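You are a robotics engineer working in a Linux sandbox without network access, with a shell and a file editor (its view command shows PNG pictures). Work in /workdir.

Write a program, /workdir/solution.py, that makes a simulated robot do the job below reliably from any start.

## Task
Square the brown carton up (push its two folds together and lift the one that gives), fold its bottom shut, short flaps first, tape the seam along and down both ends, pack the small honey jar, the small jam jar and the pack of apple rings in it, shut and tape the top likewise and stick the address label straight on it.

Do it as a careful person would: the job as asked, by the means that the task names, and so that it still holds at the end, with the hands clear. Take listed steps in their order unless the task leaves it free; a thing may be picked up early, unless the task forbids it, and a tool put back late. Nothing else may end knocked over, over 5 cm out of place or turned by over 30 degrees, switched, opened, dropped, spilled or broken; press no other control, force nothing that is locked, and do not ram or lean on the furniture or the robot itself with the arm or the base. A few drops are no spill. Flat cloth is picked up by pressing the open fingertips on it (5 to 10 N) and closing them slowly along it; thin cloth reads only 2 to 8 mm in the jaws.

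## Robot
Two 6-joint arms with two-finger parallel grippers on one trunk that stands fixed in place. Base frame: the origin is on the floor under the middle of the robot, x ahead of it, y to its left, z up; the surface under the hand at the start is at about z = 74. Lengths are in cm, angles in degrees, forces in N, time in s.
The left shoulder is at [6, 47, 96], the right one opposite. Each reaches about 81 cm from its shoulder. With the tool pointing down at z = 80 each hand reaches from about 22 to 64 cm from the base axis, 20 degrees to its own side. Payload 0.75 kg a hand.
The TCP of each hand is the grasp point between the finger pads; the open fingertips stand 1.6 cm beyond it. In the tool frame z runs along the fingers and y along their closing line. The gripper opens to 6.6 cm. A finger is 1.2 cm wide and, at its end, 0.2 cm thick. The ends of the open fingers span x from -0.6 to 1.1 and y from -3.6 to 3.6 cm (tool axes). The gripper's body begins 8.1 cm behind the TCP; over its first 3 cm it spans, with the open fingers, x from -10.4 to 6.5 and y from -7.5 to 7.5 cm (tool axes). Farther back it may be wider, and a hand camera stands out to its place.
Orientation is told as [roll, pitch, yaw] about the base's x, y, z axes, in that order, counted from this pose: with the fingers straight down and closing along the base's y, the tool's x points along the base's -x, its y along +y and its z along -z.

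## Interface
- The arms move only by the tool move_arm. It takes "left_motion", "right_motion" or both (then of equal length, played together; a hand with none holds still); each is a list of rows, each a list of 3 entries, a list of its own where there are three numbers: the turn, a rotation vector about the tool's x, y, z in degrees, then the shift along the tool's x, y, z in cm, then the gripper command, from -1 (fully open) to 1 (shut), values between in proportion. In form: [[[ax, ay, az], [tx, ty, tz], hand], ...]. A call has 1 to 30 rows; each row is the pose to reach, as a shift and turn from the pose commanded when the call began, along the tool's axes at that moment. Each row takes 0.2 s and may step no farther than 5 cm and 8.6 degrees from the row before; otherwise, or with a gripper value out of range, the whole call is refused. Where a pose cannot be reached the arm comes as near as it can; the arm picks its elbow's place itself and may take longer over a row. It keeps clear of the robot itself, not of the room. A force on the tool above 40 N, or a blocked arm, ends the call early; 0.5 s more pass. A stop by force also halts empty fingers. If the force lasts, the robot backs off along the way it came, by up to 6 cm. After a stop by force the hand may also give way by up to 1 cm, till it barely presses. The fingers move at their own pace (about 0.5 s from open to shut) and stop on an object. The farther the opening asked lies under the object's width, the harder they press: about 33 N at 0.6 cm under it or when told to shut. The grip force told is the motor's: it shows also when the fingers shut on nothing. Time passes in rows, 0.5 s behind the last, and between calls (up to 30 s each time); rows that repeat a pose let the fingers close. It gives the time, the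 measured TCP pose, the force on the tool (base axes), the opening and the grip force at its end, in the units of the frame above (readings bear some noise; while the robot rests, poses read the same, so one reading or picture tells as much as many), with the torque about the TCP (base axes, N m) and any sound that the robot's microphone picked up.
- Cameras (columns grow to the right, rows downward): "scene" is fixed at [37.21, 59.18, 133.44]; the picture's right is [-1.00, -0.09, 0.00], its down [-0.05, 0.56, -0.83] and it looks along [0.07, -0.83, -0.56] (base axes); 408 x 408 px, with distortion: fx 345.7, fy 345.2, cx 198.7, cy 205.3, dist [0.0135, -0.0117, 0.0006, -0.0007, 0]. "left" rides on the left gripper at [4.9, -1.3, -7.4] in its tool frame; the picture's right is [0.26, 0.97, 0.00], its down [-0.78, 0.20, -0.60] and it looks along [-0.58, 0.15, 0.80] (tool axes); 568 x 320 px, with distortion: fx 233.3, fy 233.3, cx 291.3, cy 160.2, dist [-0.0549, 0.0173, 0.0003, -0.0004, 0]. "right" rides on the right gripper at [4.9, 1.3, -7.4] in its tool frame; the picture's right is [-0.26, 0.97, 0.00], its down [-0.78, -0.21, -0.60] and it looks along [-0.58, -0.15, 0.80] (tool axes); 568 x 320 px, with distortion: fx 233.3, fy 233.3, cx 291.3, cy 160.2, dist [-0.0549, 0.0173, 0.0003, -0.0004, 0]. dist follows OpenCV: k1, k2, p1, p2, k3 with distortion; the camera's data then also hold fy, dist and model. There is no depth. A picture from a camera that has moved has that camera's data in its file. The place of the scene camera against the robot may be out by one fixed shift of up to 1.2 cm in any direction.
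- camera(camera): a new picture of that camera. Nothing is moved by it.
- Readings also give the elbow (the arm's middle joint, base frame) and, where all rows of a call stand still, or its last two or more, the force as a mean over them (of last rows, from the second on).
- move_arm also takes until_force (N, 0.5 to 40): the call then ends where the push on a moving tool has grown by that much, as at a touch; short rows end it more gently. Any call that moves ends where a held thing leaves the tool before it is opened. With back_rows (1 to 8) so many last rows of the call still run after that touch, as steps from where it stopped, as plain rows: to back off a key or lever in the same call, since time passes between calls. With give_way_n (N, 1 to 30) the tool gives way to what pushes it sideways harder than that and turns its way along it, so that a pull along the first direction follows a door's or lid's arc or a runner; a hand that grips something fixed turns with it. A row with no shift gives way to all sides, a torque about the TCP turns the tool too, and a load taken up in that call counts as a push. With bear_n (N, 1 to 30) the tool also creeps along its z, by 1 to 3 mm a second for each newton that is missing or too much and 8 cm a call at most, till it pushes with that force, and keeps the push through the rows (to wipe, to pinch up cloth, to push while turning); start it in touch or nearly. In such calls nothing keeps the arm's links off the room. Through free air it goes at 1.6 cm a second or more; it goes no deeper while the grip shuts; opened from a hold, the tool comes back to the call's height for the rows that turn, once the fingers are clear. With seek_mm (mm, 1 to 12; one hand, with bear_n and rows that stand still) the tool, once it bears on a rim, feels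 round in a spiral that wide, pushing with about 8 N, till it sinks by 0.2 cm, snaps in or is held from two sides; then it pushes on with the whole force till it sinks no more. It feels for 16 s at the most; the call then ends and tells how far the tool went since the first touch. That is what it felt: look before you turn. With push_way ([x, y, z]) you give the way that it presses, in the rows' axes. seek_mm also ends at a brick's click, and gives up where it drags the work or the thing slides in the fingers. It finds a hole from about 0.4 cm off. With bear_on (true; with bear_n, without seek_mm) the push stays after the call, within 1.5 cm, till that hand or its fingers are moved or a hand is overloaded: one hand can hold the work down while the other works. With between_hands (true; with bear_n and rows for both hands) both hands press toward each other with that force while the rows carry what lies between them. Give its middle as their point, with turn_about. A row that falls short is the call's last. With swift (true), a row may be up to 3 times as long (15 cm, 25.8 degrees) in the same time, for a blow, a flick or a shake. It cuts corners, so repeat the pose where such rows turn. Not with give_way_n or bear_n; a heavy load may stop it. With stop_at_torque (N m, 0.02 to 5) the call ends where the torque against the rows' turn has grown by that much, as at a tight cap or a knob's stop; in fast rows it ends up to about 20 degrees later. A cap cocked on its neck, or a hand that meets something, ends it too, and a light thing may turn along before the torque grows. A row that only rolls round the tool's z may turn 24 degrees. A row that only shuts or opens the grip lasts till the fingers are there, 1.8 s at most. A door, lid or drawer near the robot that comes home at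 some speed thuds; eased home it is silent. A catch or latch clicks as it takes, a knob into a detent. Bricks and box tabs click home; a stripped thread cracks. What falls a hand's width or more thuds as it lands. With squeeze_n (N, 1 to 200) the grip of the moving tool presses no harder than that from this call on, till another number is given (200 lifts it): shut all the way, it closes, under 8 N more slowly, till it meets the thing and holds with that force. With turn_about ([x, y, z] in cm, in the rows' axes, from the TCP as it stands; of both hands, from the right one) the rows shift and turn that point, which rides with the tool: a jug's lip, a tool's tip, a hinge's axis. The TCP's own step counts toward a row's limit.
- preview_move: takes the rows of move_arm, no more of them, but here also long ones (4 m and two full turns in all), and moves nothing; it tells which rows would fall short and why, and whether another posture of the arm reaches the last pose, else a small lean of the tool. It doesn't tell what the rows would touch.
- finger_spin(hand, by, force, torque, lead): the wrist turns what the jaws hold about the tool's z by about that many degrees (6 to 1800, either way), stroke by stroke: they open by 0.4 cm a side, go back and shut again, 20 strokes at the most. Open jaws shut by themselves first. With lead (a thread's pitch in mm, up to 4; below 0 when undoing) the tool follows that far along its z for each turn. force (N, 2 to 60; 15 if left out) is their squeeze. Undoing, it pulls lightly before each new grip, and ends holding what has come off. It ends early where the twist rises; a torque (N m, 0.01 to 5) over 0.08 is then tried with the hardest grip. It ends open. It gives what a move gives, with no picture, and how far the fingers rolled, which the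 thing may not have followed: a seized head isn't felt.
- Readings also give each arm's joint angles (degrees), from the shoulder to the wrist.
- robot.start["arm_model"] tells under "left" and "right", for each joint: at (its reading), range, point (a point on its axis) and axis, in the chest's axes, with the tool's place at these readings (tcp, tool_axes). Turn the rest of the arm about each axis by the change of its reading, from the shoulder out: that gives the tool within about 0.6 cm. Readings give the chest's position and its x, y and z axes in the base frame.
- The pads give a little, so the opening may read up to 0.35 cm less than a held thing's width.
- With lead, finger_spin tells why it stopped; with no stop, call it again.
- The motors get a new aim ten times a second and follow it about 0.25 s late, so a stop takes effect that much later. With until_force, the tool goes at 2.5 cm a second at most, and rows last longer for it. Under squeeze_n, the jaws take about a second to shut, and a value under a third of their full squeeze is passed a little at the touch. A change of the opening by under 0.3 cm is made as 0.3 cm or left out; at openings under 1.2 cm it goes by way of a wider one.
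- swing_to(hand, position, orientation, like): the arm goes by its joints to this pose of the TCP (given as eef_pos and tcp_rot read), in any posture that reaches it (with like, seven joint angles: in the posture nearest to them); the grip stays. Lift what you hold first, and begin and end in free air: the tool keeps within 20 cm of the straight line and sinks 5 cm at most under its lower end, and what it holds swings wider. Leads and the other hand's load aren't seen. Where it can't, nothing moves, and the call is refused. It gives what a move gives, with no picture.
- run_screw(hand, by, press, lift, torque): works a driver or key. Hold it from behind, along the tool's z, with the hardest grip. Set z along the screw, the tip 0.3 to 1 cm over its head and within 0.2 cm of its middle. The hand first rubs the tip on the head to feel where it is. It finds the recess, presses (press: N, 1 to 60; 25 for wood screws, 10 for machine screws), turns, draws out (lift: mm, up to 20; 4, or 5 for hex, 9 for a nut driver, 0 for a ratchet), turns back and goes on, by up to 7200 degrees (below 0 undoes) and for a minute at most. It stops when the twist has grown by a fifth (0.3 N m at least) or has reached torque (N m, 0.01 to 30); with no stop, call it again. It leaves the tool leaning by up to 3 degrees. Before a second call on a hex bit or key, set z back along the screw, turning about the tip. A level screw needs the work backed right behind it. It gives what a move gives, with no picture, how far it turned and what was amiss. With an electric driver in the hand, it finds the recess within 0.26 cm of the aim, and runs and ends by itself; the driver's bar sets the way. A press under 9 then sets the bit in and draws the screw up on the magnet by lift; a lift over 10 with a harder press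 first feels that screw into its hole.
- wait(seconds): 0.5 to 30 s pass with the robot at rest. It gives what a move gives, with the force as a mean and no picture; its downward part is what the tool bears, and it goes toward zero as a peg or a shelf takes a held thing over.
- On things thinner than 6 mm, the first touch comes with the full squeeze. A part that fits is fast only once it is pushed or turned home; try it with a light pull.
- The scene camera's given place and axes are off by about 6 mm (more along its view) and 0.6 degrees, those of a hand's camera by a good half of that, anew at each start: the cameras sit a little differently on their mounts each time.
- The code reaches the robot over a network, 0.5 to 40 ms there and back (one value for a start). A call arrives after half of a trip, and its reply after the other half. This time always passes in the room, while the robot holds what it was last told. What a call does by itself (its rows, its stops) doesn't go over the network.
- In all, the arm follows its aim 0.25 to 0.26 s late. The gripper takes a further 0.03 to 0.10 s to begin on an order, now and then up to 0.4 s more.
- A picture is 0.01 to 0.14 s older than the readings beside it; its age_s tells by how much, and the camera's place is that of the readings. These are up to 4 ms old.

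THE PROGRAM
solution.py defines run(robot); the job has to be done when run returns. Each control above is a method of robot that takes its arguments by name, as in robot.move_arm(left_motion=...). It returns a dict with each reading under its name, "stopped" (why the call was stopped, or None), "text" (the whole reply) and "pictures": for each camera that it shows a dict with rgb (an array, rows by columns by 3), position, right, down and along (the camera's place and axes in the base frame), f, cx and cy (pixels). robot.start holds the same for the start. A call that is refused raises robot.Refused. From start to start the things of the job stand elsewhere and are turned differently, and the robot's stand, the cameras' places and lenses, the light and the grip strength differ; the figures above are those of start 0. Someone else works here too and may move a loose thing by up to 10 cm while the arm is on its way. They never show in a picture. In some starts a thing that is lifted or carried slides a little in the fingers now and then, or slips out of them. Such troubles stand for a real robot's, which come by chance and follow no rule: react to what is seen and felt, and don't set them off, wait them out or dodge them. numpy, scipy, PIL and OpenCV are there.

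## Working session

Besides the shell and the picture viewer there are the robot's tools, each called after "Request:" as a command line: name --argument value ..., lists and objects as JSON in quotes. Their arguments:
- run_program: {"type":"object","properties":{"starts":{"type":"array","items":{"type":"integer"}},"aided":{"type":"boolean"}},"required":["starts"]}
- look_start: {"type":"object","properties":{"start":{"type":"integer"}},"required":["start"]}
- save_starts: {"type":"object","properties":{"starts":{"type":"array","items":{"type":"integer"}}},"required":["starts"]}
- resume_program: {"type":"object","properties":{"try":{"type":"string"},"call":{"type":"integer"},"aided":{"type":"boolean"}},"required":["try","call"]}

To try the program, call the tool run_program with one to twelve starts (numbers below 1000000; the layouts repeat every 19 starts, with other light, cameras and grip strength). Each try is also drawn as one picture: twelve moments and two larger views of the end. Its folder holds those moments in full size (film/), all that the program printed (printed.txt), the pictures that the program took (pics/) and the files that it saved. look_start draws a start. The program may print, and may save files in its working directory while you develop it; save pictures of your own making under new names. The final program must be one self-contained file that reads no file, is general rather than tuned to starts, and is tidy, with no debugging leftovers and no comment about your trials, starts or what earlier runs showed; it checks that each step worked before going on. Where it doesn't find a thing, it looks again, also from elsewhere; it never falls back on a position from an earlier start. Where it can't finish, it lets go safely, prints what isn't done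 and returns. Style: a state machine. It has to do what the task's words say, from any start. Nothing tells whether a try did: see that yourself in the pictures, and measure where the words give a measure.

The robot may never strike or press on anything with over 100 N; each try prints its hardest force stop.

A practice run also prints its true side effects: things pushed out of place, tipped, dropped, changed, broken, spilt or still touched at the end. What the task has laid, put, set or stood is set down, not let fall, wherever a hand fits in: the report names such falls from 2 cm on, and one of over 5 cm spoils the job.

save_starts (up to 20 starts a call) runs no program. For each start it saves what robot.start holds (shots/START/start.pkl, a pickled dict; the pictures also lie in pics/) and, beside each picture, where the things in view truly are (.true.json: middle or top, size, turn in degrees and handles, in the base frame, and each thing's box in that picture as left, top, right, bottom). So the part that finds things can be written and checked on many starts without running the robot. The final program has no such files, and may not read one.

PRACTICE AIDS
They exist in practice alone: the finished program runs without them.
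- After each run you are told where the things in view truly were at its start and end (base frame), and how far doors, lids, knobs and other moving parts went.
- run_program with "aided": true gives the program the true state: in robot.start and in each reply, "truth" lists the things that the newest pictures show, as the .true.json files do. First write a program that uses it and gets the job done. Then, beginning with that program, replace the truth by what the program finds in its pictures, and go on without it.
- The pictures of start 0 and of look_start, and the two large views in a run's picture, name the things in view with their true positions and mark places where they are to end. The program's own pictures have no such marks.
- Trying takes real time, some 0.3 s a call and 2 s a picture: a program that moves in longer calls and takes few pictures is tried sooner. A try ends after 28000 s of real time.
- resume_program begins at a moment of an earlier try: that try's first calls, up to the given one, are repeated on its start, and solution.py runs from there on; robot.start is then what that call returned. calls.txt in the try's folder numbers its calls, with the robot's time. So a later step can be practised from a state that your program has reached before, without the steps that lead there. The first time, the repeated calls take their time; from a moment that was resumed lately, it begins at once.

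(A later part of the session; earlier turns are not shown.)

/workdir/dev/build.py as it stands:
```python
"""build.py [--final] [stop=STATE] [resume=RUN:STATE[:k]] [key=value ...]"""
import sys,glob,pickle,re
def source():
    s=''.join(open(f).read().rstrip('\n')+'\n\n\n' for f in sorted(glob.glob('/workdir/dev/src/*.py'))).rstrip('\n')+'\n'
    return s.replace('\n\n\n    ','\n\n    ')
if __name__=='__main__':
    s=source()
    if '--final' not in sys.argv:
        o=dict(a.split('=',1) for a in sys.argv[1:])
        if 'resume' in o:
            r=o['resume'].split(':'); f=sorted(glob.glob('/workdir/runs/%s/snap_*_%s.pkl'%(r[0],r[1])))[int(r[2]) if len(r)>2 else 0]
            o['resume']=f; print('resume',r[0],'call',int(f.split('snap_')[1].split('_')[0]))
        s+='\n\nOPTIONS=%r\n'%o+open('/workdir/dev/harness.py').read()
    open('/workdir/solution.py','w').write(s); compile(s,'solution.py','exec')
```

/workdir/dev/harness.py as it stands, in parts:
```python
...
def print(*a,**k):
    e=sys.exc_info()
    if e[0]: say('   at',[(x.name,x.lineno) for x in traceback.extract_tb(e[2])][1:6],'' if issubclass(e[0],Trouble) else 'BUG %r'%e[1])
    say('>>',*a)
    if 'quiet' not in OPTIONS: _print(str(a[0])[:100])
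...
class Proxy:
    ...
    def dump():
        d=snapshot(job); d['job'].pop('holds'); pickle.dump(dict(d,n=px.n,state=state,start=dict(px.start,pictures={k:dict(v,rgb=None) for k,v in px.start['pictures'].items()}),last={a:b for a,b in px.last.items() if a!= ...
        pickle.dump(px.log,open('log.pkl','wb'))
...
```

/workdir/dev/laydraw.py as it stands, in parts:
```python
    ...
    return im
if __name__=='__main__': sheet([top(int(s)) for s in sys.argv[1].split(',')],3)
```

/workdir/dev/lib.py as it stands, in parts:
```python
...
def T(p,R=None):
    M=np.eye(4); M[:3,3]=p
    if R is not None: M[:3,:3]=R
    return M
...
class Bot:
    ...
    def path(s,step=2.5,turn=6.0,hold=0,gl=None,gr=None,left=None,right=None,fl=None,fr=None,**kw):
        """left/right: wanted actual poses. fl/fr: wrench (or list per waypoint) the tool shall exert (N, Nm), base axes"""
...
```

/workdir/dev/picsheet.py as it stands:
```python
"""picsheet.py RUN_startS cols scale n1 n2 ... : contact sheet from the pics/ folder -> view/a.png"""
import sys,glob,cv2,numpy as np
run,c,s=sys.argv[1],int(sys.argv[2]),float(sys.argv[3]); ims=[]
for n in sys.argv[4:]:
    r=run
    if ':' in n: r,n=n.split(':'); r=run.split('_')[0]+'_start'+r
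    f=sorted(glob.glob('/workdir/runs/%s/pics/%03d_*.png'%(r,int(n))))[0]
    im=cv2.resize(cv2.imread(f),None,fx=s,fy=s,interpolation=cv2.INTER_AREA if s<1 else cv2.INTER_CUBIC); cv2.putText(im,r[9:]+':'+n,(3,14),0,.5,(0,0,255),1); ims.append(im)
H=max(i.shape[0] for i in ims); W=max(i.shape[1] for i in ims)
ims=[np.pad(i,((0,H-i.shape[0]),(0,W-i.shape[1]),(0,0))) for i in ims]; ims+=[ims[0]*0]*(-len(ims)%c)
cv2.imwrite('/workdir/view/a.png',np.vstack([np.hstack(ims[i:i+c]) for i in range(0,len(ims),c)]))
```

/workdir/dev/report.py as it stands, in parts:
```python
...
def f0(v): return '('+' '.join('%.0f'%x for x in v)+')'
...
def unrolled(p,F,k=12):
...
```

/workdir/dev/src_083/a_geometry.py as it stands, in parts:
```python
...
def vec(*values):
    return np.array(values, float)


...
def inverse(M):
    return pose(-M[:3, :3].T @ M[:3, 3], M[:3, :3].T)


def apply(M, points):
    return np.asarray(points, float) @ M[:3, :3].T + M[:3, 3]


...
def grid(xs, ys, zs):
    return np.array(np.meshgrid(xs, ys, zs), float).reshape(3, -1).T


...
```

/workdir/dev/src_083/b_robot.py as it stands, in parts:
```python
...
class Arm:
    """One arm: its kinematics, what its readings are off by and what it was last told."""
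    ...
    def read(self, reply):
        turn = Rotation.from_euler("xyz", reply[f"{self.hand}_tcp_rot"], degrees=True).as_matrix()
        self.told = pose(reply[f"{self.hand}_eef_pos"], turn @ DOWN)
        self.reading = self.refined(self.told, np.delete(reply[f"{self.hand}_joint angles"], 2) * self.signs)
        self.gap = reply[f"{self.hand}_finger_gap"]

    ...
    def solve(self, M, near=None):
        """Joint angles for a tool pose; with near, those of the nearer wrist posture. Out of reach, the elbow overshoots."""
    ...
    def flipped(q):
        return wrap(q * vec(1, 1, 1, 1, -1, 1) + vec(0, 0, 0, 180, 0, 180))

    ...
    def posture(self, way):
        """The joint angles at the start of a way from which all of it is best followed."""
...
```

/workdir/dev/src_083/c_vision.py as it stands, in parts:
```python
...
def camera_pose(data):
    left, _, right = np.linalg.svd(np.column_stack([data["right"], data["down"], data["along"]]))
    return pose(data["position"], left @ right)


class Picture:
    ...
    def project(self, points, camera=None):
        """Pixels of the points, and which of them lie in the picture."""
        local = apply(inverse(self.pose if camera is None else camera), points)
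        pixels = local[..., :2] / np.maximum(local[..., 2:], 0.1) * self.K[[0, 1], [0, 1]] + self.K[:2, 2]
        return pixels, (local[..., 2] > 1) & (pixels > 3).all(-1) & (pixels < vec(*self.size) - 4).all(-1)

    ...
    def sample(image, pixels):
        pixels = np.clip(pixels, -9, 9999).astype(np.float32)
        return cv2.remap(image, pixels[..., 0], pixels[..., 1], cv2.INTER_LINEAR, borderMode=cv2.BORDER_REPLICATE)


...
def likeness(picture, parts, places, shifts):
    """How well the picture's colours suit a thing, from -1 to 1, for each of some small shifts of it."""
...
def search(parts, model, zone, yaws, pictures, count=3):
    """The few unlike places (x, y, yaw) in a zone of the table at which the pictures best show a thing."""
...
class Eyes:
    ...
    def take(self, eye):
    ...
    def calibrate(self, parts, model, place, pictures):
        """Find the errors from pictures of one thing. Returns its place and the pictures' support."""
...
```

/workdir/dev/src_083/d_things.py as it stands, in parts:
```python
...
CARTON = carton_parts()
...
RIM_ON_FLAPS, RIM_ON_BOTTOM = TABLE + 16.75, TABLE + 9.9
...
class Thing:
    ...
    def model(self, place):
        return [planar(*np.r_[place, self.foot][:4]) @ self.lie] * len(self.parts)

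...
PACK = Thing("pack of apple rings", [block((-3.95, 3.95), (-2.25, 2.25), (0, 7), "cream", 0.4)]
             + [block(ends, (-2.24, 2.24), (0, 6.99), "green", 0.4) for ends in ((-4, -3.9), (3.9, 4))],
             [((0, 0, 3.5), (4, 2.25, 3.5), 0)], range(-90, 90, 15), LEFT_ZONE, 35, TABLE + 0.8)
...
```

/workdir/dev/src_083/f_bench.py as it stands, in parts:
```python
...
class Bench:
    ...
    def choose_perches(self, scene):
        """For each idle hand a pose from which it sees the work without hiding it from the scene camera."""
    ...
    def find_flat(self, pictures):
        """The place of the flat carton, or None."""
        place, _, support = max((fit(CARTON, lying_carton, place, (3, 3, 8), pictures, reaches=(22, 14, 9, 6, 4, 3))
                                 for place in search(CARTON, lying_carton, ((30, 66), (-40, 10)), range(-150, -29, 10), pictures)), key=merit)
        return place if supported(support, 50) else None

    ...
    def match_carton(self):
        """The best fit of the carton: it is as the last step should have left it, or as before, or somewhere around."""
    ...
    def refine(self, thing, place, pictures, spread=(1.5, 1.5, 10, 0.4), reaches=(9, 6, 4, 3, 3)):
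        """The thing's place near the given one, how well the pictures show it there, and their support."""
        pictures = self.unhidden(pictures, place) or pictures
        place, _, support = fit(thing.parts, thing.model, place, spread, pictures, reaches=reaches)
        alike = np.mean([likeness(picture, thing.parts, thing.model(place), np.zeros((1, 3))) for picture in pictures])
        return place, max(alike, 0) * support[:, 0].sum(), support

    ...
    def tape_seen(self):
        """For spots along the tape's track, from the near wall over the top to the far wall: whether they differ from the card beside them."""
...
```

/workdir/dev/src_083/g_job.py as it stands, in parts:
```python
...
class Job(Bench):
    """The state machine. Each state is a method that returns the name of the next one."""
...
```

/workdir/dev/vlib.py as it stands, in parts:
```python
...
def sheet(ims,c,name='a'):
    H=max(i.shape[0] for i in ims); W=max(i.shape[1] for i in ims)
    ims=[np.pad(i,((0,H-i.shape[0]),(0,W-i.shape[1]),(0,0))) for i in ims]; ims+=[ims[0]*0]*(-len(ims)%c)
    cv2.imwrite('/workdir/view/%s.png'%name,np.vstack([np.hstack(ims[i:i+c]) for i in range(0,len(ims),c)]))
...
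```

View /workdir/view/a.png

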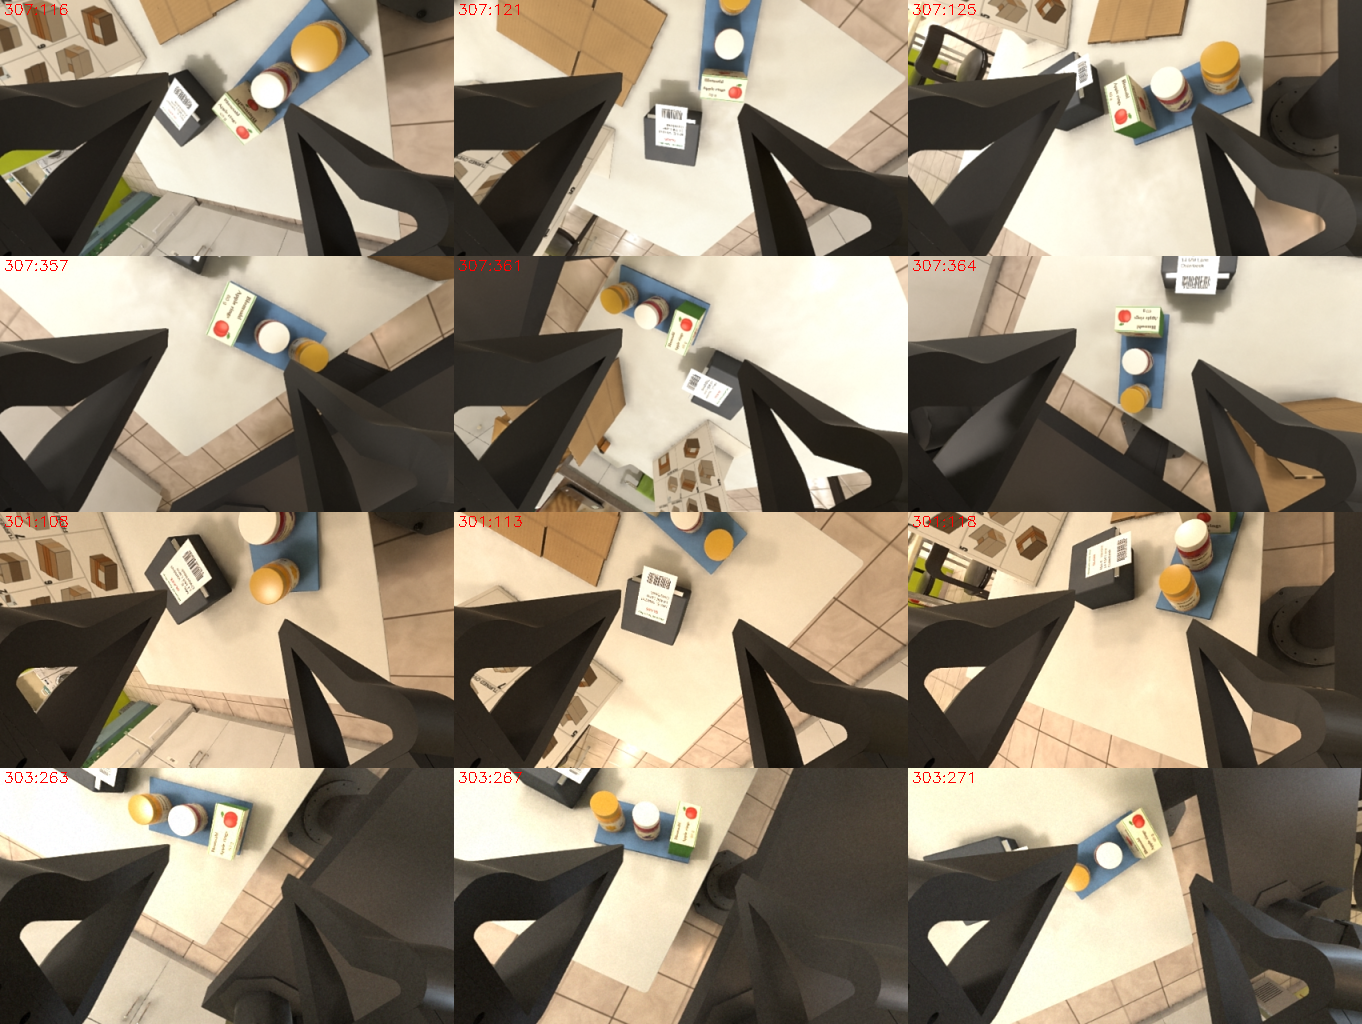

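```bash
cd /workdir && cat > dev/ulib.py <<'EOF'
"""U('083_start307'): the pictures of an unaided FINAL run, calibrated as the program would (wrist postures guessed as it chooses them)"""
exec(open('/workdir/dev/vlib.py').read())
ST0=pickle.load(open('/workdir/shots/0/start.pkl','rb'))
class U:
    Refused=KeyError
    def __init__(s,run,calib=True):
        s.dir='/workdir/runs/%s/pics/'%run; s.run=run
        s.files={}
        for f in glob.glob(s.dir+'*.png'):
            n,e=os.path.basename(f)[:-4].split('_')
            if int(n): s.files[int(n)]=e
        s.start=dict(ST0); s.job=job=Job(s); job.rig.wait=lambda t:None
        s.n=1; job.choose_perches(job.eyes.take('scene')); s.read={}; s.perch={}
        for n in sorted(s.files):
            h=s.files[n]
            if h=='scene': continue
            a=job.arms[h]; M=camera_pose(s.data(n,False))@inverse(job.eyes.mount[h])
            try: q=a.posture([M])
            except Trouble: q=a.solve(M,a.q)
            s.read[n]=a.reading=q
        s.ns=sorted(s.files)
        if calib:
            f='/workdir/runs/%s/calib.pkl'%run
            ns=s.ns[1:21]; P=[s.pic(n) for n in ns]
            if not os.path.exists(f):
                place=next(p for p in (job.find_flat([p]) for p in P[:3]) if p is not None)
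                place,sup=job.eyes.calibrate(CARTON,lying_carton,place,P); pickle.dump((place,sup,job.eyes.errors),open(f,'wb'))
            s.place,s.sup,job.eyes.errors=pickle.load(open(f,'rb')); job.carton=job.before=np.r_[s.place,2]
    def data(s,n,rgb=True):
        b=s.dir+'%03d_%s'%(n,s.files[n]); d=json.load(open(b+'.json')) if os.path.exists(b+'.json') else json.load(open(s.dir+'000_scene.json'))
        if rgb: d['rgb']=cv2.imread(b+'.png')[...,::-1]
        return d
    def camera(s,camera): return dict(pictures={camera:s.data(s.n)})
    def pic(s,n,flip=False):
        s.n=n; h=s.files[n]
        if h!='scene': s.job.arms[h].reading=Arm.flipped(s.read[n]) if flip else s.read[n]
        p=s.job.eyes.take(h); p.n=n; return p
    def pics(s,a,b): return [s.pic(n) for n in s.ns if a<=n<=b]
EOF
cat > /tmp/t1.py <<'EOF'
exec(open('/workdir/dev/ulib.py').read())
for run,true,groups in (('083_start307',(44.1,18.5,116),((112,129),(133,151),(154,172),(175,194),(354,368),(371,386))),('083_start303',(33.5,16.8,-74),((114,131),(135,153),(259,276),(279,295),(303,317))),('083_start301',(33.4,-1.3,-11),((104,121),(125,143),(147,165),(169,187)))):
    u=U(run); print(run,u.place,u.sup.T, {k:v.round() for k,v in u.job.eyes.white.items()})
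    for g in groups:
        P=u.pics(*g); place,q,sup=u.job.refine(PACK,np.r_[true,74.8],P)
        print(g,place,'%.0f'%q,sup.T.tolist(),np.array([likeness(p,PACK.parts,PACK.model(place),np.zeros((1,3)))[0] for p in P]))
EOF
time python3 /tmp/t1.py
```

```text
083_start307 [ 49.49 -14.06 -93.33] [[178 178 167 135  75  78 102 117 134 108 160  84  76  80 108 115  94 124  90 179]
 [179 177 160 148  71  88 103 115 134 109 156  94  73  70  98 106  94 122  89 179]] {'scene': array([239., 225., 202.], dtype=float32), 'left': array([225., 213., 191.], dtype=float32), 'right': array([232., 217., 194.], dtype=float32)}
(112, 129) [ 43.8   19.42 115.05  74.66] 0 [[153, 66, 68, 124, 83], [175, 126, 106, 136, 118]] [ 0.36 -0.18 -0.16  0.14 -0.17]
(133, 151) [ 43.85  19.3  116.7   74.71] 14 [[152, 44, 126, 50, 93], [179, 126, 126, 77, 122]] [ 0.37 -0.23  0.18 -0.14 -0.03]
(154, 172) [ 43.75  19.22 117.99  74.7 ] 7 [[156, 61, 39, 65, 116], [181, 107, 147, 107, 137]] [ 0.36 -0.28 -0.26 -0.13  0.4 ]
(175, 194) [ 43.89  19.37 116.39  74.79] 88 [[162, 116, 137, 98, 97], [181, 168, 136, 94, 132]] [ 0.4   0.09  0.22  0.01 -0.  ]
(354, 368) [ 43.8   19.23 115.76  74.65] 0 [[38, 60, 145, 96, 70], [210, 74, 166, 114, 78]] [-0.23 -0.22  0.17  0.04 -0.05]
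(371, 386) [ 43.84  19.24 115.12  74.73] 0 [[37, 54, 86, 76, 134], [210, 72, 143, 85, 133]] [-0.22 -0.22  0.07  0.    0.09]
083_start303 [ 45.2  -14.82 -89.83] [[185 166 172 142  80 102 159 109  86 126 156 128  79 114  97 127  86  85 113 185]
 [183 162 172 143  75 101 158 111  72 127 158 130  76 113  93  99  87  84  96 183]] {'scene': array([167., 159., 138.], dtype=float32), 'left': array([234., 218., 185.], dtype=float32), 'right': array([145., 138., 120.], dtype=float32)}
(114, 131) [ 33.39  17.16 -74.37  74.67] 11 [[187, 76, 64, 49, 55], [179, 109, 77, 65, 79]] [ 0.62  0.   -0.2  -0.07 -0.22]
(135, 153) [ 33.23  17.23 -73.52  74.67] 113 [[188, 140, 48, 136, 91], [182, 210, 59, 150, 91]] [ 0.57  0.11 -0.16  0.31  0.1 ]
(259, 276) [ 33.35  17.14 -73.79  74.84] 1 [[40, 69, 136, 102, 76], [181, 98, 141, 158, 103]] [-0.07 -0.06  0.12  0.18 -0.16]
(279, 295) [ 33.28  17.2  -73.4   74.76] 54 [[38, 73, 123, 149, 144], [180, 97, 127, 160, 181]] [-0.08 -0.14  0.12  0.17  0.44]
(303, 317) [ 33.28  17.13 -74.13  74.74] 15 [[36, 87, 144, 86, 82], [180, 128, 158, 117, 101]] [-0.09  0.33  0.15 -0.05 -0.16]
083_start301 [ 45.61 -23.37 -90.15] [[129 175 117  94 110 106 109 147 125 186 146  69  90 126  87 122 114 107 142 129]
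 [127 183 114  95 108 110 117 146 131 177 146  73  92 105  87 121  96 115 142 128]] {'scene': array([222., 211., 184.], dtype=float32), 'left': array([233., 209., 172.], dtype=float32), 'right': array([225., 210., 179.], dtype=float32)}
(104, 121) [ 33.43  -0.67 -12.49  74.91] 17 [[184, 0, 0, 16, 84], [177, 0, 0, 33, 106]] [ 0.29  0.    0.   -0.01  0.01]
(125, 143) [ 33.45  -0.68 -13.43  74.74] 13 [[180, 25, 20, 76, 83], [176, 30, 31, 110, 122]] [ 0.27  0.   -0.01 -0.05 -0.03]
(147, 165) [ 33.52  -0.66 -14.55  74.74] 28 [[181, 74, 10, 140, 29], [175, 144, 20, 206, 39]] [ 0.26 -0.04  0.    0.16 -0.07]
(169, 187) [ 33.5   -0.69 -12.04  74.86] 53 [[182, 36, 80, 145, 88], [179, 31, 160, 196, 130]] [ 0.25 -0.04 -0.02  0.28  0.03]
real	0m14.687s
user	0m17.281s
sys	0m0.178s
```

```bash
cd /workdir && cat > /tmp/t2.py <<'EOF'
exec(open('/workdir/dev/ulib.py').read())
ims=[]
for run,true,ns in (('083_start307',(43.8,19.3,116),(116,121,129,354,357,361)),('083_start303',(33.3,17.2,-74),(123,131,259,263,276,279)),('083_start301',(33.5,-.7,-12),(121,143,150,165))):
    u=U(run)
    for n in ns:
        p=u.pic(n); pl=PACK.model(np.r_[true,74.75]); c=p.project(vec(*true[:2],78))[0].astype(int)
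        def crop(im): return cv2.resize(cv2.getRectSubPix(np.ascontiguousarray(im),(130,130),(float(c[0]),float(c[1]))),None,fx=1.3,fy=1.3)
        top=p.sample(p.rgb,p.project(apply(pl[0],grid(np.linspace(-3.5,3.5,9),np.linspace(-2,2,7),[7])))[0][None])[0]
        t=np.percentile(top,70,axis=0); l=np.log(t/p.white+.02)
        print(run,n,'white',p.white.round(),'top',t.round(),'red %.2f yellow %.2f level %.2f'%(l[0]-l[1],l[1]-l[2],np.exp(l).max()))
        ims.append(np.hstack([crop(p.rgb[...,::-1].clip(0,255).astype('uint8')),crop(cv2.cvtColor(p.maps['cream'],cv2.COLOR_GRAY2BGR))]))
sheet(ims,4)
EOF
python3 /tmp/t2.py
```

```text
083_start307 116 white [242. 229. 205.] top [250. 245. 217.] red -0.03 yellow 0.01 level 1.09
083_start307 121 white [243. 230. 206.] top [252. 247. 224.] red -0.03 yellow -0.01 level 1.11
083_start307 129 white [230. 218. 195.] top [248. 242. 212.] red -0.03 yellow 0.02 level 1.13
083_start307 354 white [254. 239. 215.] top [247. 236. 196.] red -0.02 yellow 0.08 level 1.01
083_start307 357 white [242. 229. 204.] top [254. 250. 222.] red -0.04 yellow 0.00 level 1.11
083_start307 361 white [242. 229. 205.] top [252. 249. 220.] red -0.04 yellow 0.01 level 1.11
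083_start303 123 white [256. 238. 202.] top [254. 250. 210.] red -0.06 yellow 0.01 level 1.07
083_start303 131 white [264. 245. 208.] top [254. 252. 219.] red -0.07 yellow -0.02 level 1.07
083_start303 259 white [170. 161. 140.] top [153. 138. 102.] red 0.05 yellow 0.16 level 0.92
083_start303 263 white [266. 247. 210.] top [254. 253. 228.] red -0.07 yellow -0.05 level 1.10
083_start303 276 white [256. 238. 203.] top [253. 249. 208.] red -0.06 yellow 0.02 level 1.07
083_start303 279 white [169. 161. 140.] top [151. 137.  99.] red 0.05 yellow 0.17 level 0.91
083_start301 121 white [249. 223. 184.] top [254. 247. 186.] red -0.08 yellow 0.09 level 1.13
083_start301 143 white [252. 225. 186.] top [253. 246. 187.] red -0.08 yellow 0.08 level 1.11
083_start301 150 white [258. 230. 190.] top [252. 247. 194.] red -0.09 yellow 0.05 level 1.09
083_start301 165 white [251. 224. 185.] top [249. 229. 168.] red -0.02 yellow 0.11 level 1.04
```

View /workdir/view/a.png

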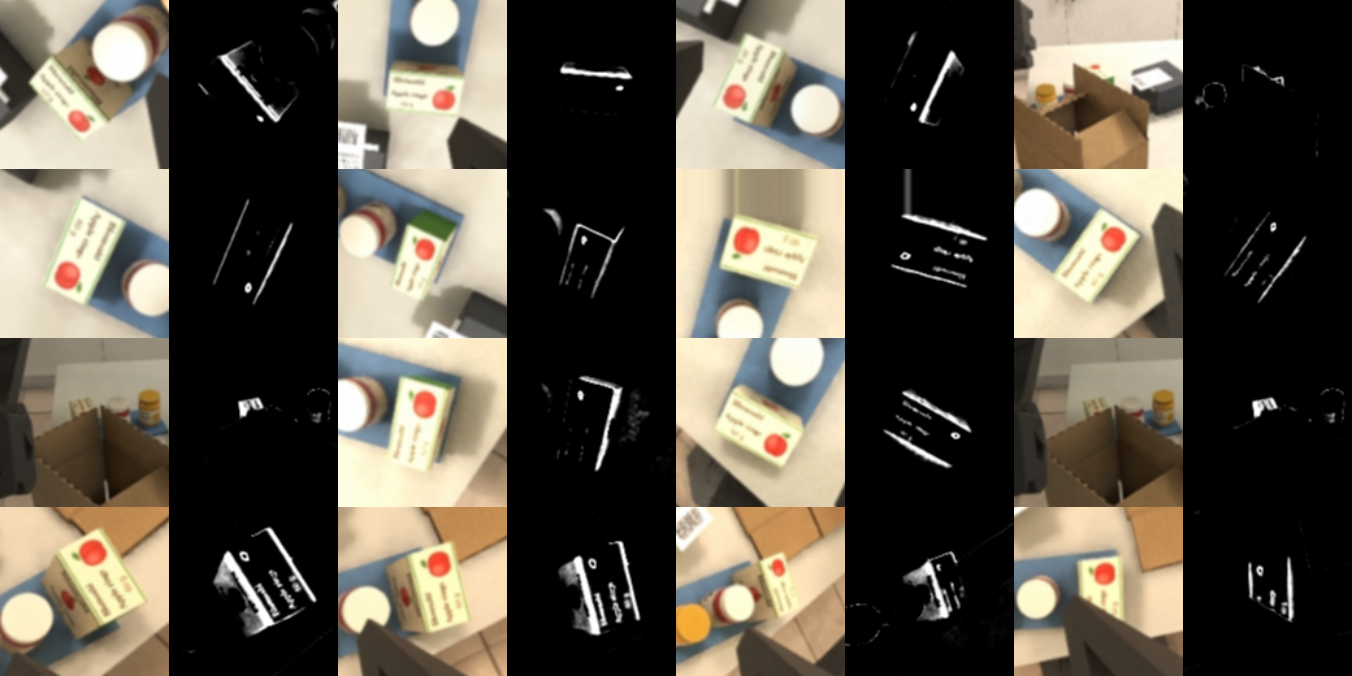

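```bash
cd /workdir; cat dev/report.py | head -70; cat dev/src/e_poses.py
```

```text
TRUE={'tape gun':'red tape gun','honey jar':'small honey jar','jam jar':'small jam jar','pack of apple rings':'pack of apple rings','board':'farm goods board','label feeder':'address label'}
def tb(tr): return L.box_truth(type('T',(),dict(truth=list(tr.values()) if isinstance(tr,dict) else tr)))
def f1(v): return '('+' '.join('%.1f'%x for x in v)+')'
def f0(v): return '('+' '.join('%.0f'%x for x in v)+')'
def true_box(job,tr):
    """true carton in my frame: B, corner, flaps dict"""
    tr=list(tr.values()) if isinstance(tr,dict) else tr
    B,th=tb(tr)
    if B is None: return None,th,{}
    return job.dev_T@B,th,{t['name'][13:-5]:t['now'] for t in tr if t['name'].endswith('flap')}
def true_standing(job,tr,yaw):
    B,th,fl=true_box(job,tr)
    if B is None: return None
    up=B[2,1]>0; u=B[:3,0]*np.sign(cos(heading(B[:3,0])-yaw)); w=np.cross(Z,u); side='top' if up else 'bottom'
    names=[{(2,1):'back',(2,-1):'front',(0,1):'right',(0,-1):'left'}[(int(abs(d@B[:3,:3]).argmax()),int(np.sign((d@B[:3,:3])[abs(d@B[:3,:3]).argmax()])))] for d in(w,u,-w,-u)]
    return np.r_[B[:2,3],heading(u),B[2,3]+4.8,th if up else 180-th,[fl.get(n+' '+side,np.nan) for n in names]],np.degrees(np.arccos(min(abs(B[2,1]),1)))
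def restore(job,snap):
    vars(job).update(snap['job']); vars(job.eyes).update(snap['eyes'])
    if 'visits' in snap: job.visits.update(snap['visits']); job.good=next((t for t in GOODS if t.name==snap['good']),None); job.holds={h:Hold(*v[:3]) for h,v in snap['holds'].items()}
    else: job.carton=job.before=job.flat if job.box is None else job.box
    for h,a in job.arms.items(): vars(a).update(snap['arms'][h])
def box_line(job,tr):
    if job.lying:
        B,th,_=true_box(job,tr)
        if B is None: return ''
        c=B[:3,3]-B[:3,0]*(7*cos(th)-7); t=vec(c[0],c[1],heading(B[:3,0]),th); e=job.carton-t
        return ' true%s%s'%(f1(t),' ERR%s'%f1(e) if np.any(abs(e)>(.5,.5,1.5,3)) else '')
    t=true_standing(job,tr,job.carton[2])
    if t is None: return ''
    t,tilt=t; e=job.carton-t
    return ' true%s%s%s%s'%(f1(t[:3]),f0(t[4:]),' TILT%.0f'%tilt if tilt>3 else '',' ERR%s%s'%(f1(e[:4]),f0(e[4:])) if np.any(abs(e)>(.5,.5,1.5,.6,3,12,12,12,12)) else '')
def thing_err(job,n,t):
    p=job.places[n]; return vec(*(p[:2]-apply(job.dev_T,t['centre'])[:2]),0 if 'jar' in n else wrap(p[2]-t['yaw']-heading(job.dev_T[:,0]),180))
def report(job,px,state,new,t):
    s='%d %.0fm %s>%s'%(px.n,t/60,state,new)
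    if px.seen and job.carton is not None:
        if state=='survey':
            B,_=tb(px.seen); job.dev_T=planar(*job.carton[:3])@inverse(planar(B[0,3],B[1,3],heading(B[:3,0]))); s+=' off%s'%f1(job.carton[:3]-(B[0,3],B[1,3],heading(B[:3,0])))
        if state=='take_stock':
            for n in job.places:
                if TRUE[n] in px.seen:
                    e=thing_err(job,n,px.seen[TRUE[n]])
                    if abs(e*(1,1,.2)).max()>.5: s+=' ERR %s%s'%(n.split()[0],f1(e))
        if state=='check_label' and 'address label' in px.fresh:
            t=px.fresh['address label']; s+=' label%s yaw%.1f'%(f1(apply(inverse(job.frame@LABEL_SPOT)@job.dev_T,t['centre'])),wrap(t['yaw']+heading(job.dev_T[:,0])-job.carton[2]+90,180))
    if state=='assess' and job.lost: s+=' LOST '+','.join(n.split()[0] for n in job.lost)
    if state=='tape': s+=' '+px.heard; px.heard=''
    if state in('check_tape','check_label') and job.pictures:
        cv2.imwrite('tape_%d.png'%px.n,np.hstack([unrolled(p,job.frame,9) for p in job.pictures]))
        if state=='check_tape': s+=' '+f0(100*job.tape_seen())
    say(s+''.join(px.notes)); px.notes.clear()
def hook_job(job,px):
    """prints the error of each carton measurement"""
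    px.notes=[]; f=type(job).find_carton
    def g(self,*a,**k):
        try: return f(self,*a,**k)
        finally:
            if px.seen and hasattr(job,'dev_T'):
                try: px.notes.append(box_line(job,px.fresh))
                except Exception as e: px.notes.append(repr(e))
    type(job).find_carton=g
    rr=type(job).roll
    def roll(self,stages,*a,**k):
        if 'fine' not in OPTIONS or not(stages is DOWN_WALL or stages is CUT): return rr(self,stages,*a,**k)
        if stages is DOWN_WALL: stages=[stages[:3],stages[3:4]]+[[tuple(vec(*stages[3])*(1-s)+vec(*stages[4])*s)] for s in(.3,.55,.8,1)]
        else: stages=[[x] for x in stages]
        for x in stages: rr(self,x,*a,**k); px.heard+='%.1f|'%self.roller()[2]
    type(job).roll=roll
    ff=type(job).fit_carton
    def h(self,guess):
# ---------------------------------------------------------------- hand poses, in the carton's frame

HALF_OPEN = 4.0


def leaning(lean, toward, camera):
    """Fingers down, then leaned to point toward a direction, with the hand's camera on a given side."""
    return aim(-Z * cos(lean) + toward * sin(lean), camera)


def flank(point, R, back, side=1):
    """The tool pose in which the fingers' narrow edge touches a point some way back from their tips."""
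    return pose(point - R @ vec(side * (0.6 + 0.34 * back), 0, TIP - back), R)


def fold_stop(corner, lean=20, slide=0.0):
    """The left hand as a stop for the fold that stays on the table. It leans away from the rising wall."""
    lean = np.interp(corner, [45, 85, 95], [lean, 42, 47])
    return flank(vec(slide - 16.8, 0, 0.15 + 1.2 * sin(lean) + 0.4 * ramp(corner, 45, 55)), leaning(lean, X, -X), 0, -1)


def fold_lift(corner, slide=0.0):
    """The right hand on the fold that rises. Near upright it presses from above, so that the tube does not slide away."""
    fold = vec(slide + 2.8 + 14 * cos(corner) + CARD * sin(corner), 0, 0.2 + 14.45 * sin(corner))
    R = leaning(np.interp(corner, [8, 30, 85, 95, 112, 130], [26, 20, -22, -35, -35, -25]), -X, X)
    return flank(fold, R, np.interp(corner, [5, 30, 85, 95], [0, 1.6, 1.6, 2.1]), -1)


def flap_pinch(turn):
    """The way in which the right hand takes the uppermost bottom flap of the lying tube."""
    return [tip(vec(0, -6.7, 14.5) - back * rz(turn) @ Y, rz(turn) @ rx(-dip) @ aim(Y, X)) for dip, back in ((25, 7.5), (12, 3.5), (0, 0))]


def flap_edge(hinge, out, angle):
    """The outer corner of a flap's free edge; out is the direction in which its wall faces."""
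    return hinge + FLAP * (Z * cos(angle) - out * sin(angle)) + CARD * (out * cos(angle) + Z * sin(angle))


def short_hook(end, angle):
    """The shut right hand hooked over the short flap at an end (1 or -1)."""
    out, lean = X * end, np.interp(angle, [62, 104], [50, 0])
    slope = max(lean + 17, angle)
    point = flap_edge(out * 10 - Z * 0.38, out, angle) + 2.2 * (out * sin(slope) - Z * cos(slope)) + 0.2 * (out * cos(angle) + Z * sin(angle))
    return tip(point, leaning(lean, out, -Y))


def shorts_hold(height, u=-5.0):
    """The open right hand with a fingertip on each short flap."""
    R = leaning(18, -X, -Y)
    return tip(vec(u, -2.8, height) - 3.4 * R[:, 1] * np.sign(R[2, 1]), R)


def long_ramp(side, angle):
    """A shut hand lying across the long flap of a side (1 or -1) like a ramp that wedges it inward."""
    ahead = unit(vec(side, -side, 0))
    R = leaning(90 - np.interp(angle, [42, 58, 80], [0, 16, 32]), ahead, -Z - ahead)
    return flank(flap_edge(vec(-7.7, 7, 0) if side > 0 else vec(3.5, -7, 0), Y * side, angle), R, 2.2)


def longs_hold(angle):
    """The left hand with a fingertip on each long flap, and its opening."""
    M = tip(vec(-6, 0, 5.1 * cos(angle) + CARD * sin(angle)), aim(X - 1.3 * Z, -Z))
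    return M, min(2 * (7 - 5.1 * sin(angle) + CARD * cos(angle)) - 0.4, OPEN)


def side_hold(height, w=5.5):
    """The shut left hand on the top, beside the tape gun's track."""
    return tip(vec(-2, w, height), aim(unit(X - Y) - Z, -Z))


def corner_grip(end, pitch, away=0.0):
    """An open hand astride an upright edge, in the frame of the point that the carton is turned about."""
    inward = end * unit(Y - X)
    return tip(end * vec(8.02, -5.02, 0) - inward * (away + 0.8 * max(sin(pitch), 0)), aim(inward * cos(pitch) - Z * sin(pitch), Z))


NOSE = vec(14.2, -5.1, 0)  # the gun's roller, in the frame of the gun's middle
GUN_GRIP = tip(vec(-4.4, -1.72, -0.9), aim(-Z, X))
GUN_POINTS = np.vstack([apply(pose((0, 0, -2.9)), part.points[::3]) for part in GUN.parts])
HANGING = vec(55, 0, 0, 0, 0)


def gun_in_hand(seat):
    """The gun's pose in the tool frame, from the angle by which it has swung down between the fingertips,
    how far it has slid along and across its handle, and its two small turns."""
    hang, along, across, roll, turn = seat
    return about(vec(0, 0, 1.2), -Y, hang) @ inverse(GUN_GRIP) @ twist(vec(along, 0, across, roll, 0, turn))


def handle_grip(G, along, lean):
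    """A hand on the handle of the gun that lies at G. Its camera is on that side of the handle which has to end up behind."""
    ahead = unit(G[:3, 0] * (1, 1, 0))
    return tip(apply(G, (along, -1.72, 2.9)) - 0.5 * Z, leaning(lean, ahead, -ahead * G[2, 2]))


def gun_at(u, z, tilt):
    """The gun with its roller over the seam; with no tilt it hangs straight down."""
    R = np.column_stack([-Z, X, -Y]) @ rz(tilt)
    return pose(vec(u, 0, z) - R @ NOSE, R)


def grasp(top, yaw, lean, depth):
    """A hand that takes a thing from above, with its fingertips some way below the thing's top."""
    return pose(top, rz(yaw)) @ tip(-depth * Z, ry(lean) @ DOWN)


# For each of the goods: its height, its width in the jaws, the squeeze that it takes, and where it goes in the
# carton: u, w and yaw, the lean of the hand that holds it, and the tilt that keeps that hand off the flaps.
Good = collections.namedtuple("Good", "height width squeeze u w yaw lean tilt")
PACKING = {HONEY.name: Good(6.8, 4.7, 15, -4.6, 3.8, 0, -4, 11),
           JAM.name: Good(6.8, 4.7, 15, -3.7, -1.9, 8, 12, 10.5),
           PACK.name: Good(7.0, 4.5, 8, 3.9, 1.1, -7, 0, -8)}


def packed_grasp(good):
    """The right hand as it stands a thing on the carton's floor."""
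    foot = pose((good.u, good.w, 2.4 * abs(sin(good.tilt)) - 9.05), rz(good.yaw + 90) @ rx(good.tilt))
    return foot @ grasp(good.height * Z, 0, good.lean, 2.2)


# The stages of a stroke with the tape gun: the roller's u and z, the gun's tilt, and the push along u and z.
TO_WALL = [(15, 3, -40, 0, 0), (13, -2.1, -62, 0, 0)]
ON_WALL = [(11.5, -2.1, -62, 0, 0), (11.5, -2.1, -62, -6, 0)]
UP_WALL = [(11.5, -1.5, -68, -5, 4), (11.5, 0.5, -68, -5, 4)]
ONTO_TOP = [(10.3, 2.2, -45, -5, 1), (9.3, 1.7, -25, -4, -4), (7, 1.5, -10, -3, -7), (2, 1.5, -10, -3, -9)]
ALONG_TOP = [(-4, 1.5, 0, -2, -8), (-9.3, 1.5, 25, -1, -7)]
DOWN_WALL = [(-10.8, 1.4, 45, 0, -6), (-11.4, 0.7, 60, 5, -5), (-11.5, 0, 69, 10, -2), (-11.5, -2, 69, 10, -1), (-11.5, -4.3, 64, 10, -1)]
CUT = [(-10.35 - max(1.15, 2.3 * cos(tilt) - 1.3 * sin(tilt)), -4.6, tilt, 4, -2) for tilt in (55, 45, 35, 25)]
AWAY = [(-15, -5, 20, 0, 0), (-16, 8, 0, 0, 0)]

LABEL_SPOT = pose((0, 3.3, CARD))  # in the label's own frame, x runs from its free end to its far end
LABEL_PINCH = tip(vec(-3.3, 0, 0), aim(X * cos(20) - Z * sin(20), Y))  # one finger over and one under the free end


def label_press(x, height=0.0):
    """The right hand with its fingertips side by side on the label."""
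    return tip(vec(x, 0, height + 0.1), leaning(10, -X, X))
```

```bash
cd /workdir && sed -n 70,120p dev/report.py; cat > dev/utape.py <<'EOF'
"""utape.py RUN starts.. : unrolled tape pictures of unaided runs at each check_tape -> view/a.png"""
exec(open('/workdir/dev/ulib.py').read())
def checks(u):
    k=[(n,u.files[n]) for n in u.ns]; out=[]
    for i in range(30,len(k)-5):
        if ''.join(e[0] for _,e in k[i:i+6])=='slrlrs': out.append([n for n,_ in k[i:i+5]])
    return out
def at_check(u,ns,rim):
    job=u.job; job.pictures=[u.pic(n) for n in ns[:3]]; job.carton=job.before=vec(39,-17,-50,rim,90,90,90,90,90)
    place,_,sup=job.match_carton(); job.carton=place; job.pictures+=[u.pic(n) for n in ns[3:]]
    return place,sup
if __name__=='__main__':
    rows=[]
    for st in sys.argv[2:]:
        u=U('%s_start%s'%(sys.argv[1],st)); C=checks(u)
        for ns in C:
            place,sup=at_check(u,ns,RIM_ON_FLAPS if ns[0]<C[0][0]+150 else RIM_ON_BOTTOM)
            print(st,ns[0],place[:4].round(1),sup.sum(0),f0(100*u.job.tape_seen()),flush=True)
            im=np.hstack([unrolled(p,u.job.frame,6) for p in u.job.pictures]); cv2.putText(im,'%s:%d'%(st,ns[0]),(3,12),0,.45,(0,0,255),1); rows.append(im)
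    sheet(rows,int(os.environ.get('C',3)))
EOF
python3 dev/utape.py 083 304 309 311
```

```text
    def h(self,guess):
        r=ff(self,guess)
        if sys._getframe(1).f_code.co_name=='confirm_carton':
            fo,op=r[2].sum(0); d=(r[0]-self.carton)[:4]
            if fo<.65*op or op<60 or abs(d/(1,1,4,6)).max()>.7: px.notes.append(' cf%d/%d%s'%(fo,op,f1(d)))
        return r
    type(job).fit_carton=h
def unrolled(p,F,k=12):
    s,w=np.meshgrid(np.arange(-20,20,1/k),np.arange(8,-8,-1/k)); u=np.clip(s,-10.35,10.35); z=.35-(abs(s)-abs(u))
    px,seen=p.project(apply(F,np.stack([u,w,z],-1))); im=p.sample(p.rgb,px)[...,::-1]*seen[...,None]
    eye=apply(inverse(F),p.pose[:3,3]); im[(s>10.35)&(eye[0]<12)|(s<-10.35)&(eye[0]>-12)]=0
    im=np.clip(255*(im/255)**.8,0,255).astype('uint8')
    for c in range(10):
        for sg in(1,-1): x=int((sg*(10.35+c)+20)*k); im[:(14 if c%5==0 else 6),x]=255
    im[8*k,::8]=255
    return im
def gun_err(job,px):
    t=px.seen['red tape gun']; M=job.arms['right'].tool; G=M@job.gun_held
    return 'centre%s handle%s'%(f1(apply(inverse(G)@job.dev_T,t['centre'])),f1(apply(inverse(G)@job.dev_T,t['handles'][0])))
304 363 [ 39.9 -17.7 -48.5  90.7] [342 374] (2 3 67 64 63 63 62 61 61 57 57 56 24 20)
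304 436 [ 40.  -17.2 -47.5  90.7] [331 368] (53 61 62 61 59 63 60 62 60 58 57 53 26 22)
304 762 [ 39.9 -17.9 -48.8  83.8] [325 308] (19 26 63 63 63 62 62 60 61 60 60 61 28 25)
309 364 [ 39.5 -17.8 -49.1  90.8] [333 387] (58 63 63 62 61 59 60 61 60 59 57 59 62 59)
309 696 [ 39.6 -17.9 -49.3  83.8] [301 300] (5 52 64 60 60 60 61 61 60 59 59 60 40 36)
309 771 [ 40.9 -18.8 -47.9  83.8] [298 297] (4 42 61 60 61 58 60 59 57 58 57 58 32 27)
311 363 [ 40.2 -18.4 -53.6  90.8] [321 359] (57 59 66 60 59 60 61 61 58 59 61 57 55 52)
311 697 [ 39.7 -17.7 -50.1  83.8] [290 288] (24 28 66 62 61 60 61 58 61 61 33 1 1 32)
311 772 [ 39.9 -17.6 -50.3  83.8] [291 290] (16 28 62 60 61 60 62 58 60 57 31 1 1 29)
311 847 [ 40.3 -17.8 -50.8  83.8] [287 287] (19 23 66 61 61 60 61 59 59 60 58 58 40 38)
```

View /workdir/view/a.png

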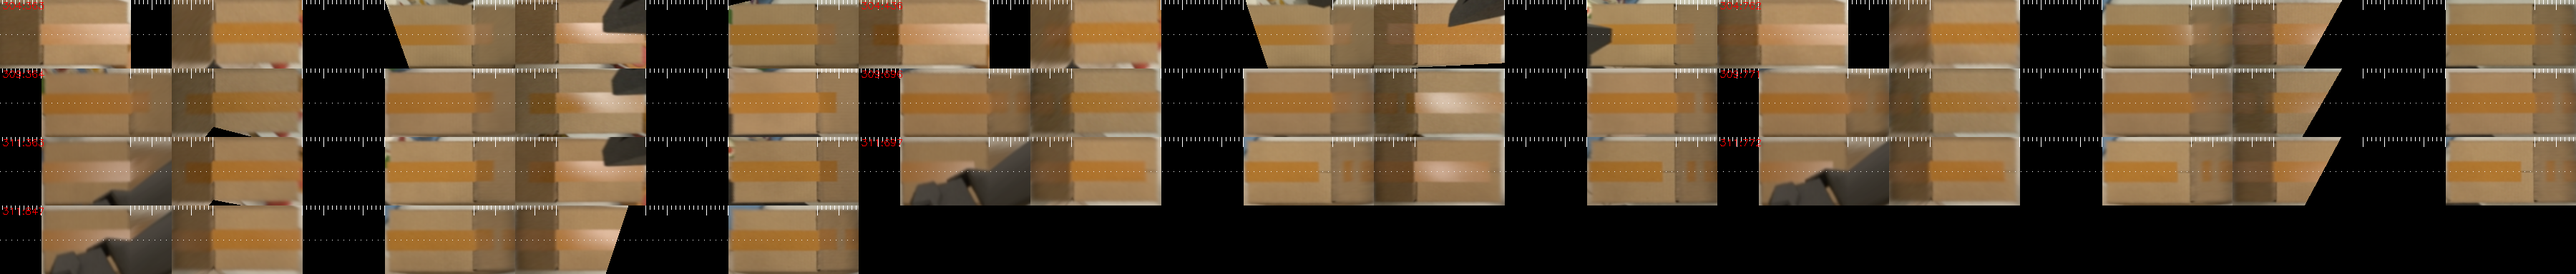

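```bash
cd /workdir && sed -i 's/im=np.hstack(\[unrolled(p,u.job.frame,6) for p in u.job.pictures\])/K=int(os.environ.get("K",9)); im=np.hstack([unrolled(u.job.pictures[3],u.job.frame,K)[2*K:-2*K,:20*K],unrolled(u.job.pictures[4],u.job.frame,K)[2*K:-2*K,20*K:]]); im[:6]=np.hstack([unrolled(u.job.pictures[3],u.job.frame,K)[:6]])/' dev/utape.py && C=3 K=13 python3 dev/utape.py 083 304 309 311 > /dev/null
```

```text
(no output)
```

View /workdir/view/a.png

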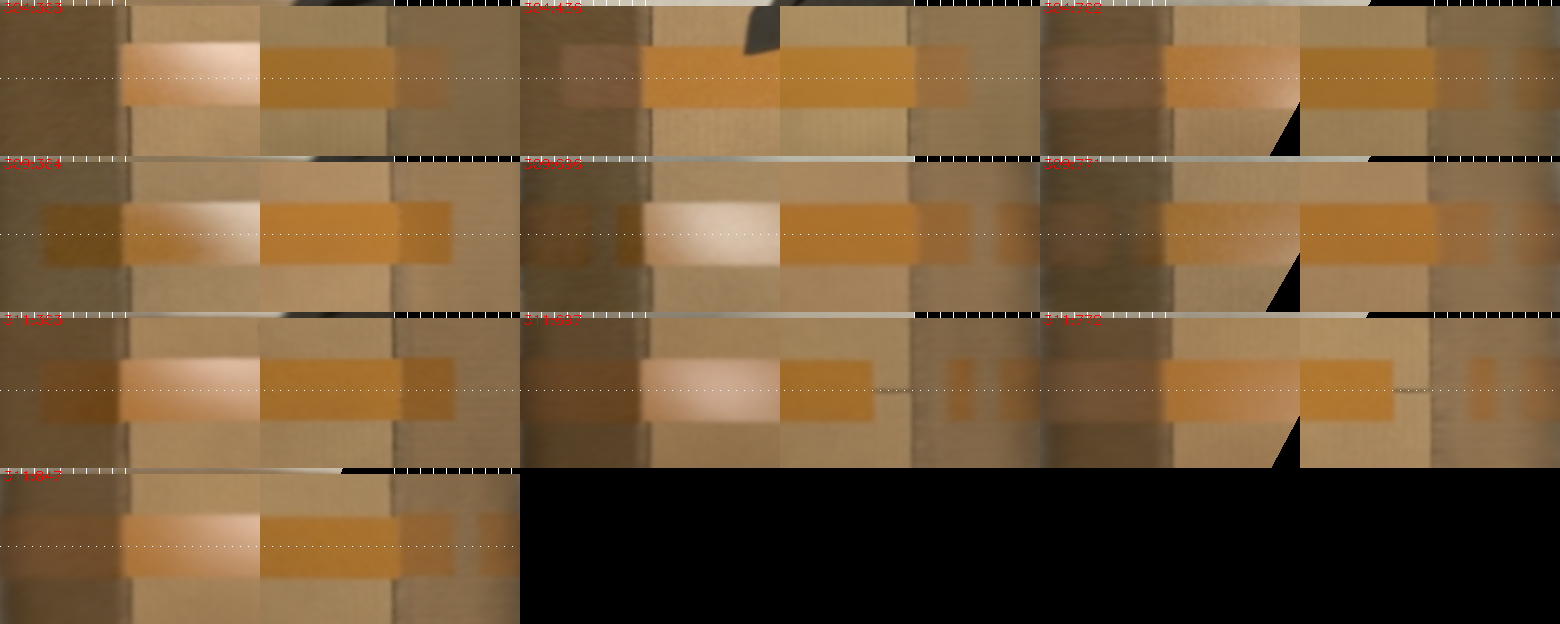

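```bash
cd /workdir; C=3 K=13 python3 dev/utape.py 083 300 301 302 303 305 306 307 308 310; grep -h 'check_tape>' runs/06[6-9]*/full.txt runs/07[0-9]*/full.txt runs/08[0-2]*/full.txt | wc -l;  grep 'check_tape>' runs/06[6-9]*/full.txt runs/07[0-9]*/full.txt runs/08[0-2]*/full.txt | python3 -c "
import sys,re
for l in sys.stdin:
    m=re.search(r'runs/(\S+)/full.txt:(\d+).*?\(([-\d ]+)\)',l)
    if not m: continue
    v=list(map(int,m[3].split()))
    if min(v)<18: print(m[1],m[2],v)
"
```

```text
300 438 [ 39.3 -17.1 -50.4  90.7] [322 367] (45 53 59 55 55 54 53 55 56 53 50 48 32 28)
300 913 [ 39.4 -17.8 -49.   83.7] [287 300] (23 30 60 59 58 58 57 56 55 53 50 47 27 23)
301 462 [ 38.3 -19.2 -45.4  90.7] [222 321] (50 18 62 62 59 59 60 58 61 59 60 60 36 35)
301 776 [ 37.8 -19.6 -44.7  83.8] [296 262] (21 24 64 61 62 63 62 60 60 62 60 60 43 40)
302 417 [ 40.  -16.7 -49.1  90.7] [349 401] (59 60 65 60 61 58 62 61 55 54 54 52 39 34)
302 743 [ 39.8 -17.7 -48.7  83.8] [301 287] (47 53 63 61 61 60 60 59 57 59 56 60 36 35)
303 736 [ 40.2 -18.1 -51.7  90.7] [359 401] (48 49 66 57 58 56 56 55 57 56 56 58 32 29)
303 1069 [ 39.8 -17.7 -49.5  83.8] [299 310] (20 26 62 58 58 56 57 57 56 53 47 41 27 24)
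305 444 [ 39.8 -17.3 -49.5  90.7] [340 376] (49 56 61 62 61 58 60 62 58 59 51 52 27 22)
305 756 [ 40.1 -17.7 -49.2  83.8] [317 309] (33 38 65 61 60 58 56 62 61 56 56 57 35 30)
306 359 [ 39.5 -17.4 -51.1  90.7] [342 392] (42 50 65 62 64 64 62 64 64 63 63 63 56 55)
306 645 [ 39.6 -17.8 -49.5  83.7] [334 316] (19 23 66 62 64 63 64 64 62 63 60 62 40 36)
307 889 [ 39.4 -16.7 -51.3  90.8] [364 411] (42 46 62 61 61 61 60 60 59 58 57 54 30 24)
307 1223 [ 40.2 -17.9 -50.6  83.8] [293 306] (19 25 63 60 60 60 60 57 57 57 55 55 31 30)
308 374 [ 39.8 -16.8 -50.5  90.7] [338 348] (36 43 65 63 64 61 61 58 62 60 62 62 44 41)
308 701 [ 38.7 -17.7 -49.   83.8] [266 254] (23 26 70 67 64 61 62 62 59 65 64 64 39 34)
310 414 [ 39.6 -17.  -49.4  90.8] [299 315] (67 73 62 59 60 61 61 62 63 60 57 57 27 25)
310 751 [ 38.2 -18.6 -50.4  83.8] [269 261] (23 61 63 61 62 61 60 57 58 58 57 58 27 24)
66
066_start17 334 [2, 55, 63, 60, 62, 65, 61, 61, 61, 56, 61, 57, 44, 39]
066_start17 400 [1, 50, 62, 60, 62, 55, 62, 55, 53, 55, 55, 55, 27, 19]
069_start23 857 [4, 9, 69, 64, 61, 63, 60, 61, 62, 58, 60, 55, 27, 24]
069_start23 928 [5, 13, 65, 66, 60, 58, 59, 59, 59, 58, 56, 56, 28, 24]
074_start29 765 [8, 51, 69, 61, 62, 60, 62, 63, 58, 61, 55, 53, 26, 22]
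076_start201 938 [12, 21, 68, 67, 64, 68, 63, 61, 62, 61, 55, 56, 28, 27]
076_start201 1011 [12, 19, 71, 67, 65, 69, 70, 67, 65, 69, 62, 63, 41, 41]
076_start204 800 [14, 22, 66, 61, 61, 59, 60, 60, 60, 57, 54, 48, 31, 27]
076_start211 362 [1, 1, 6, 2, 3, 8, 0, 0, 3, 3, 4, 4, 1, 1]
```

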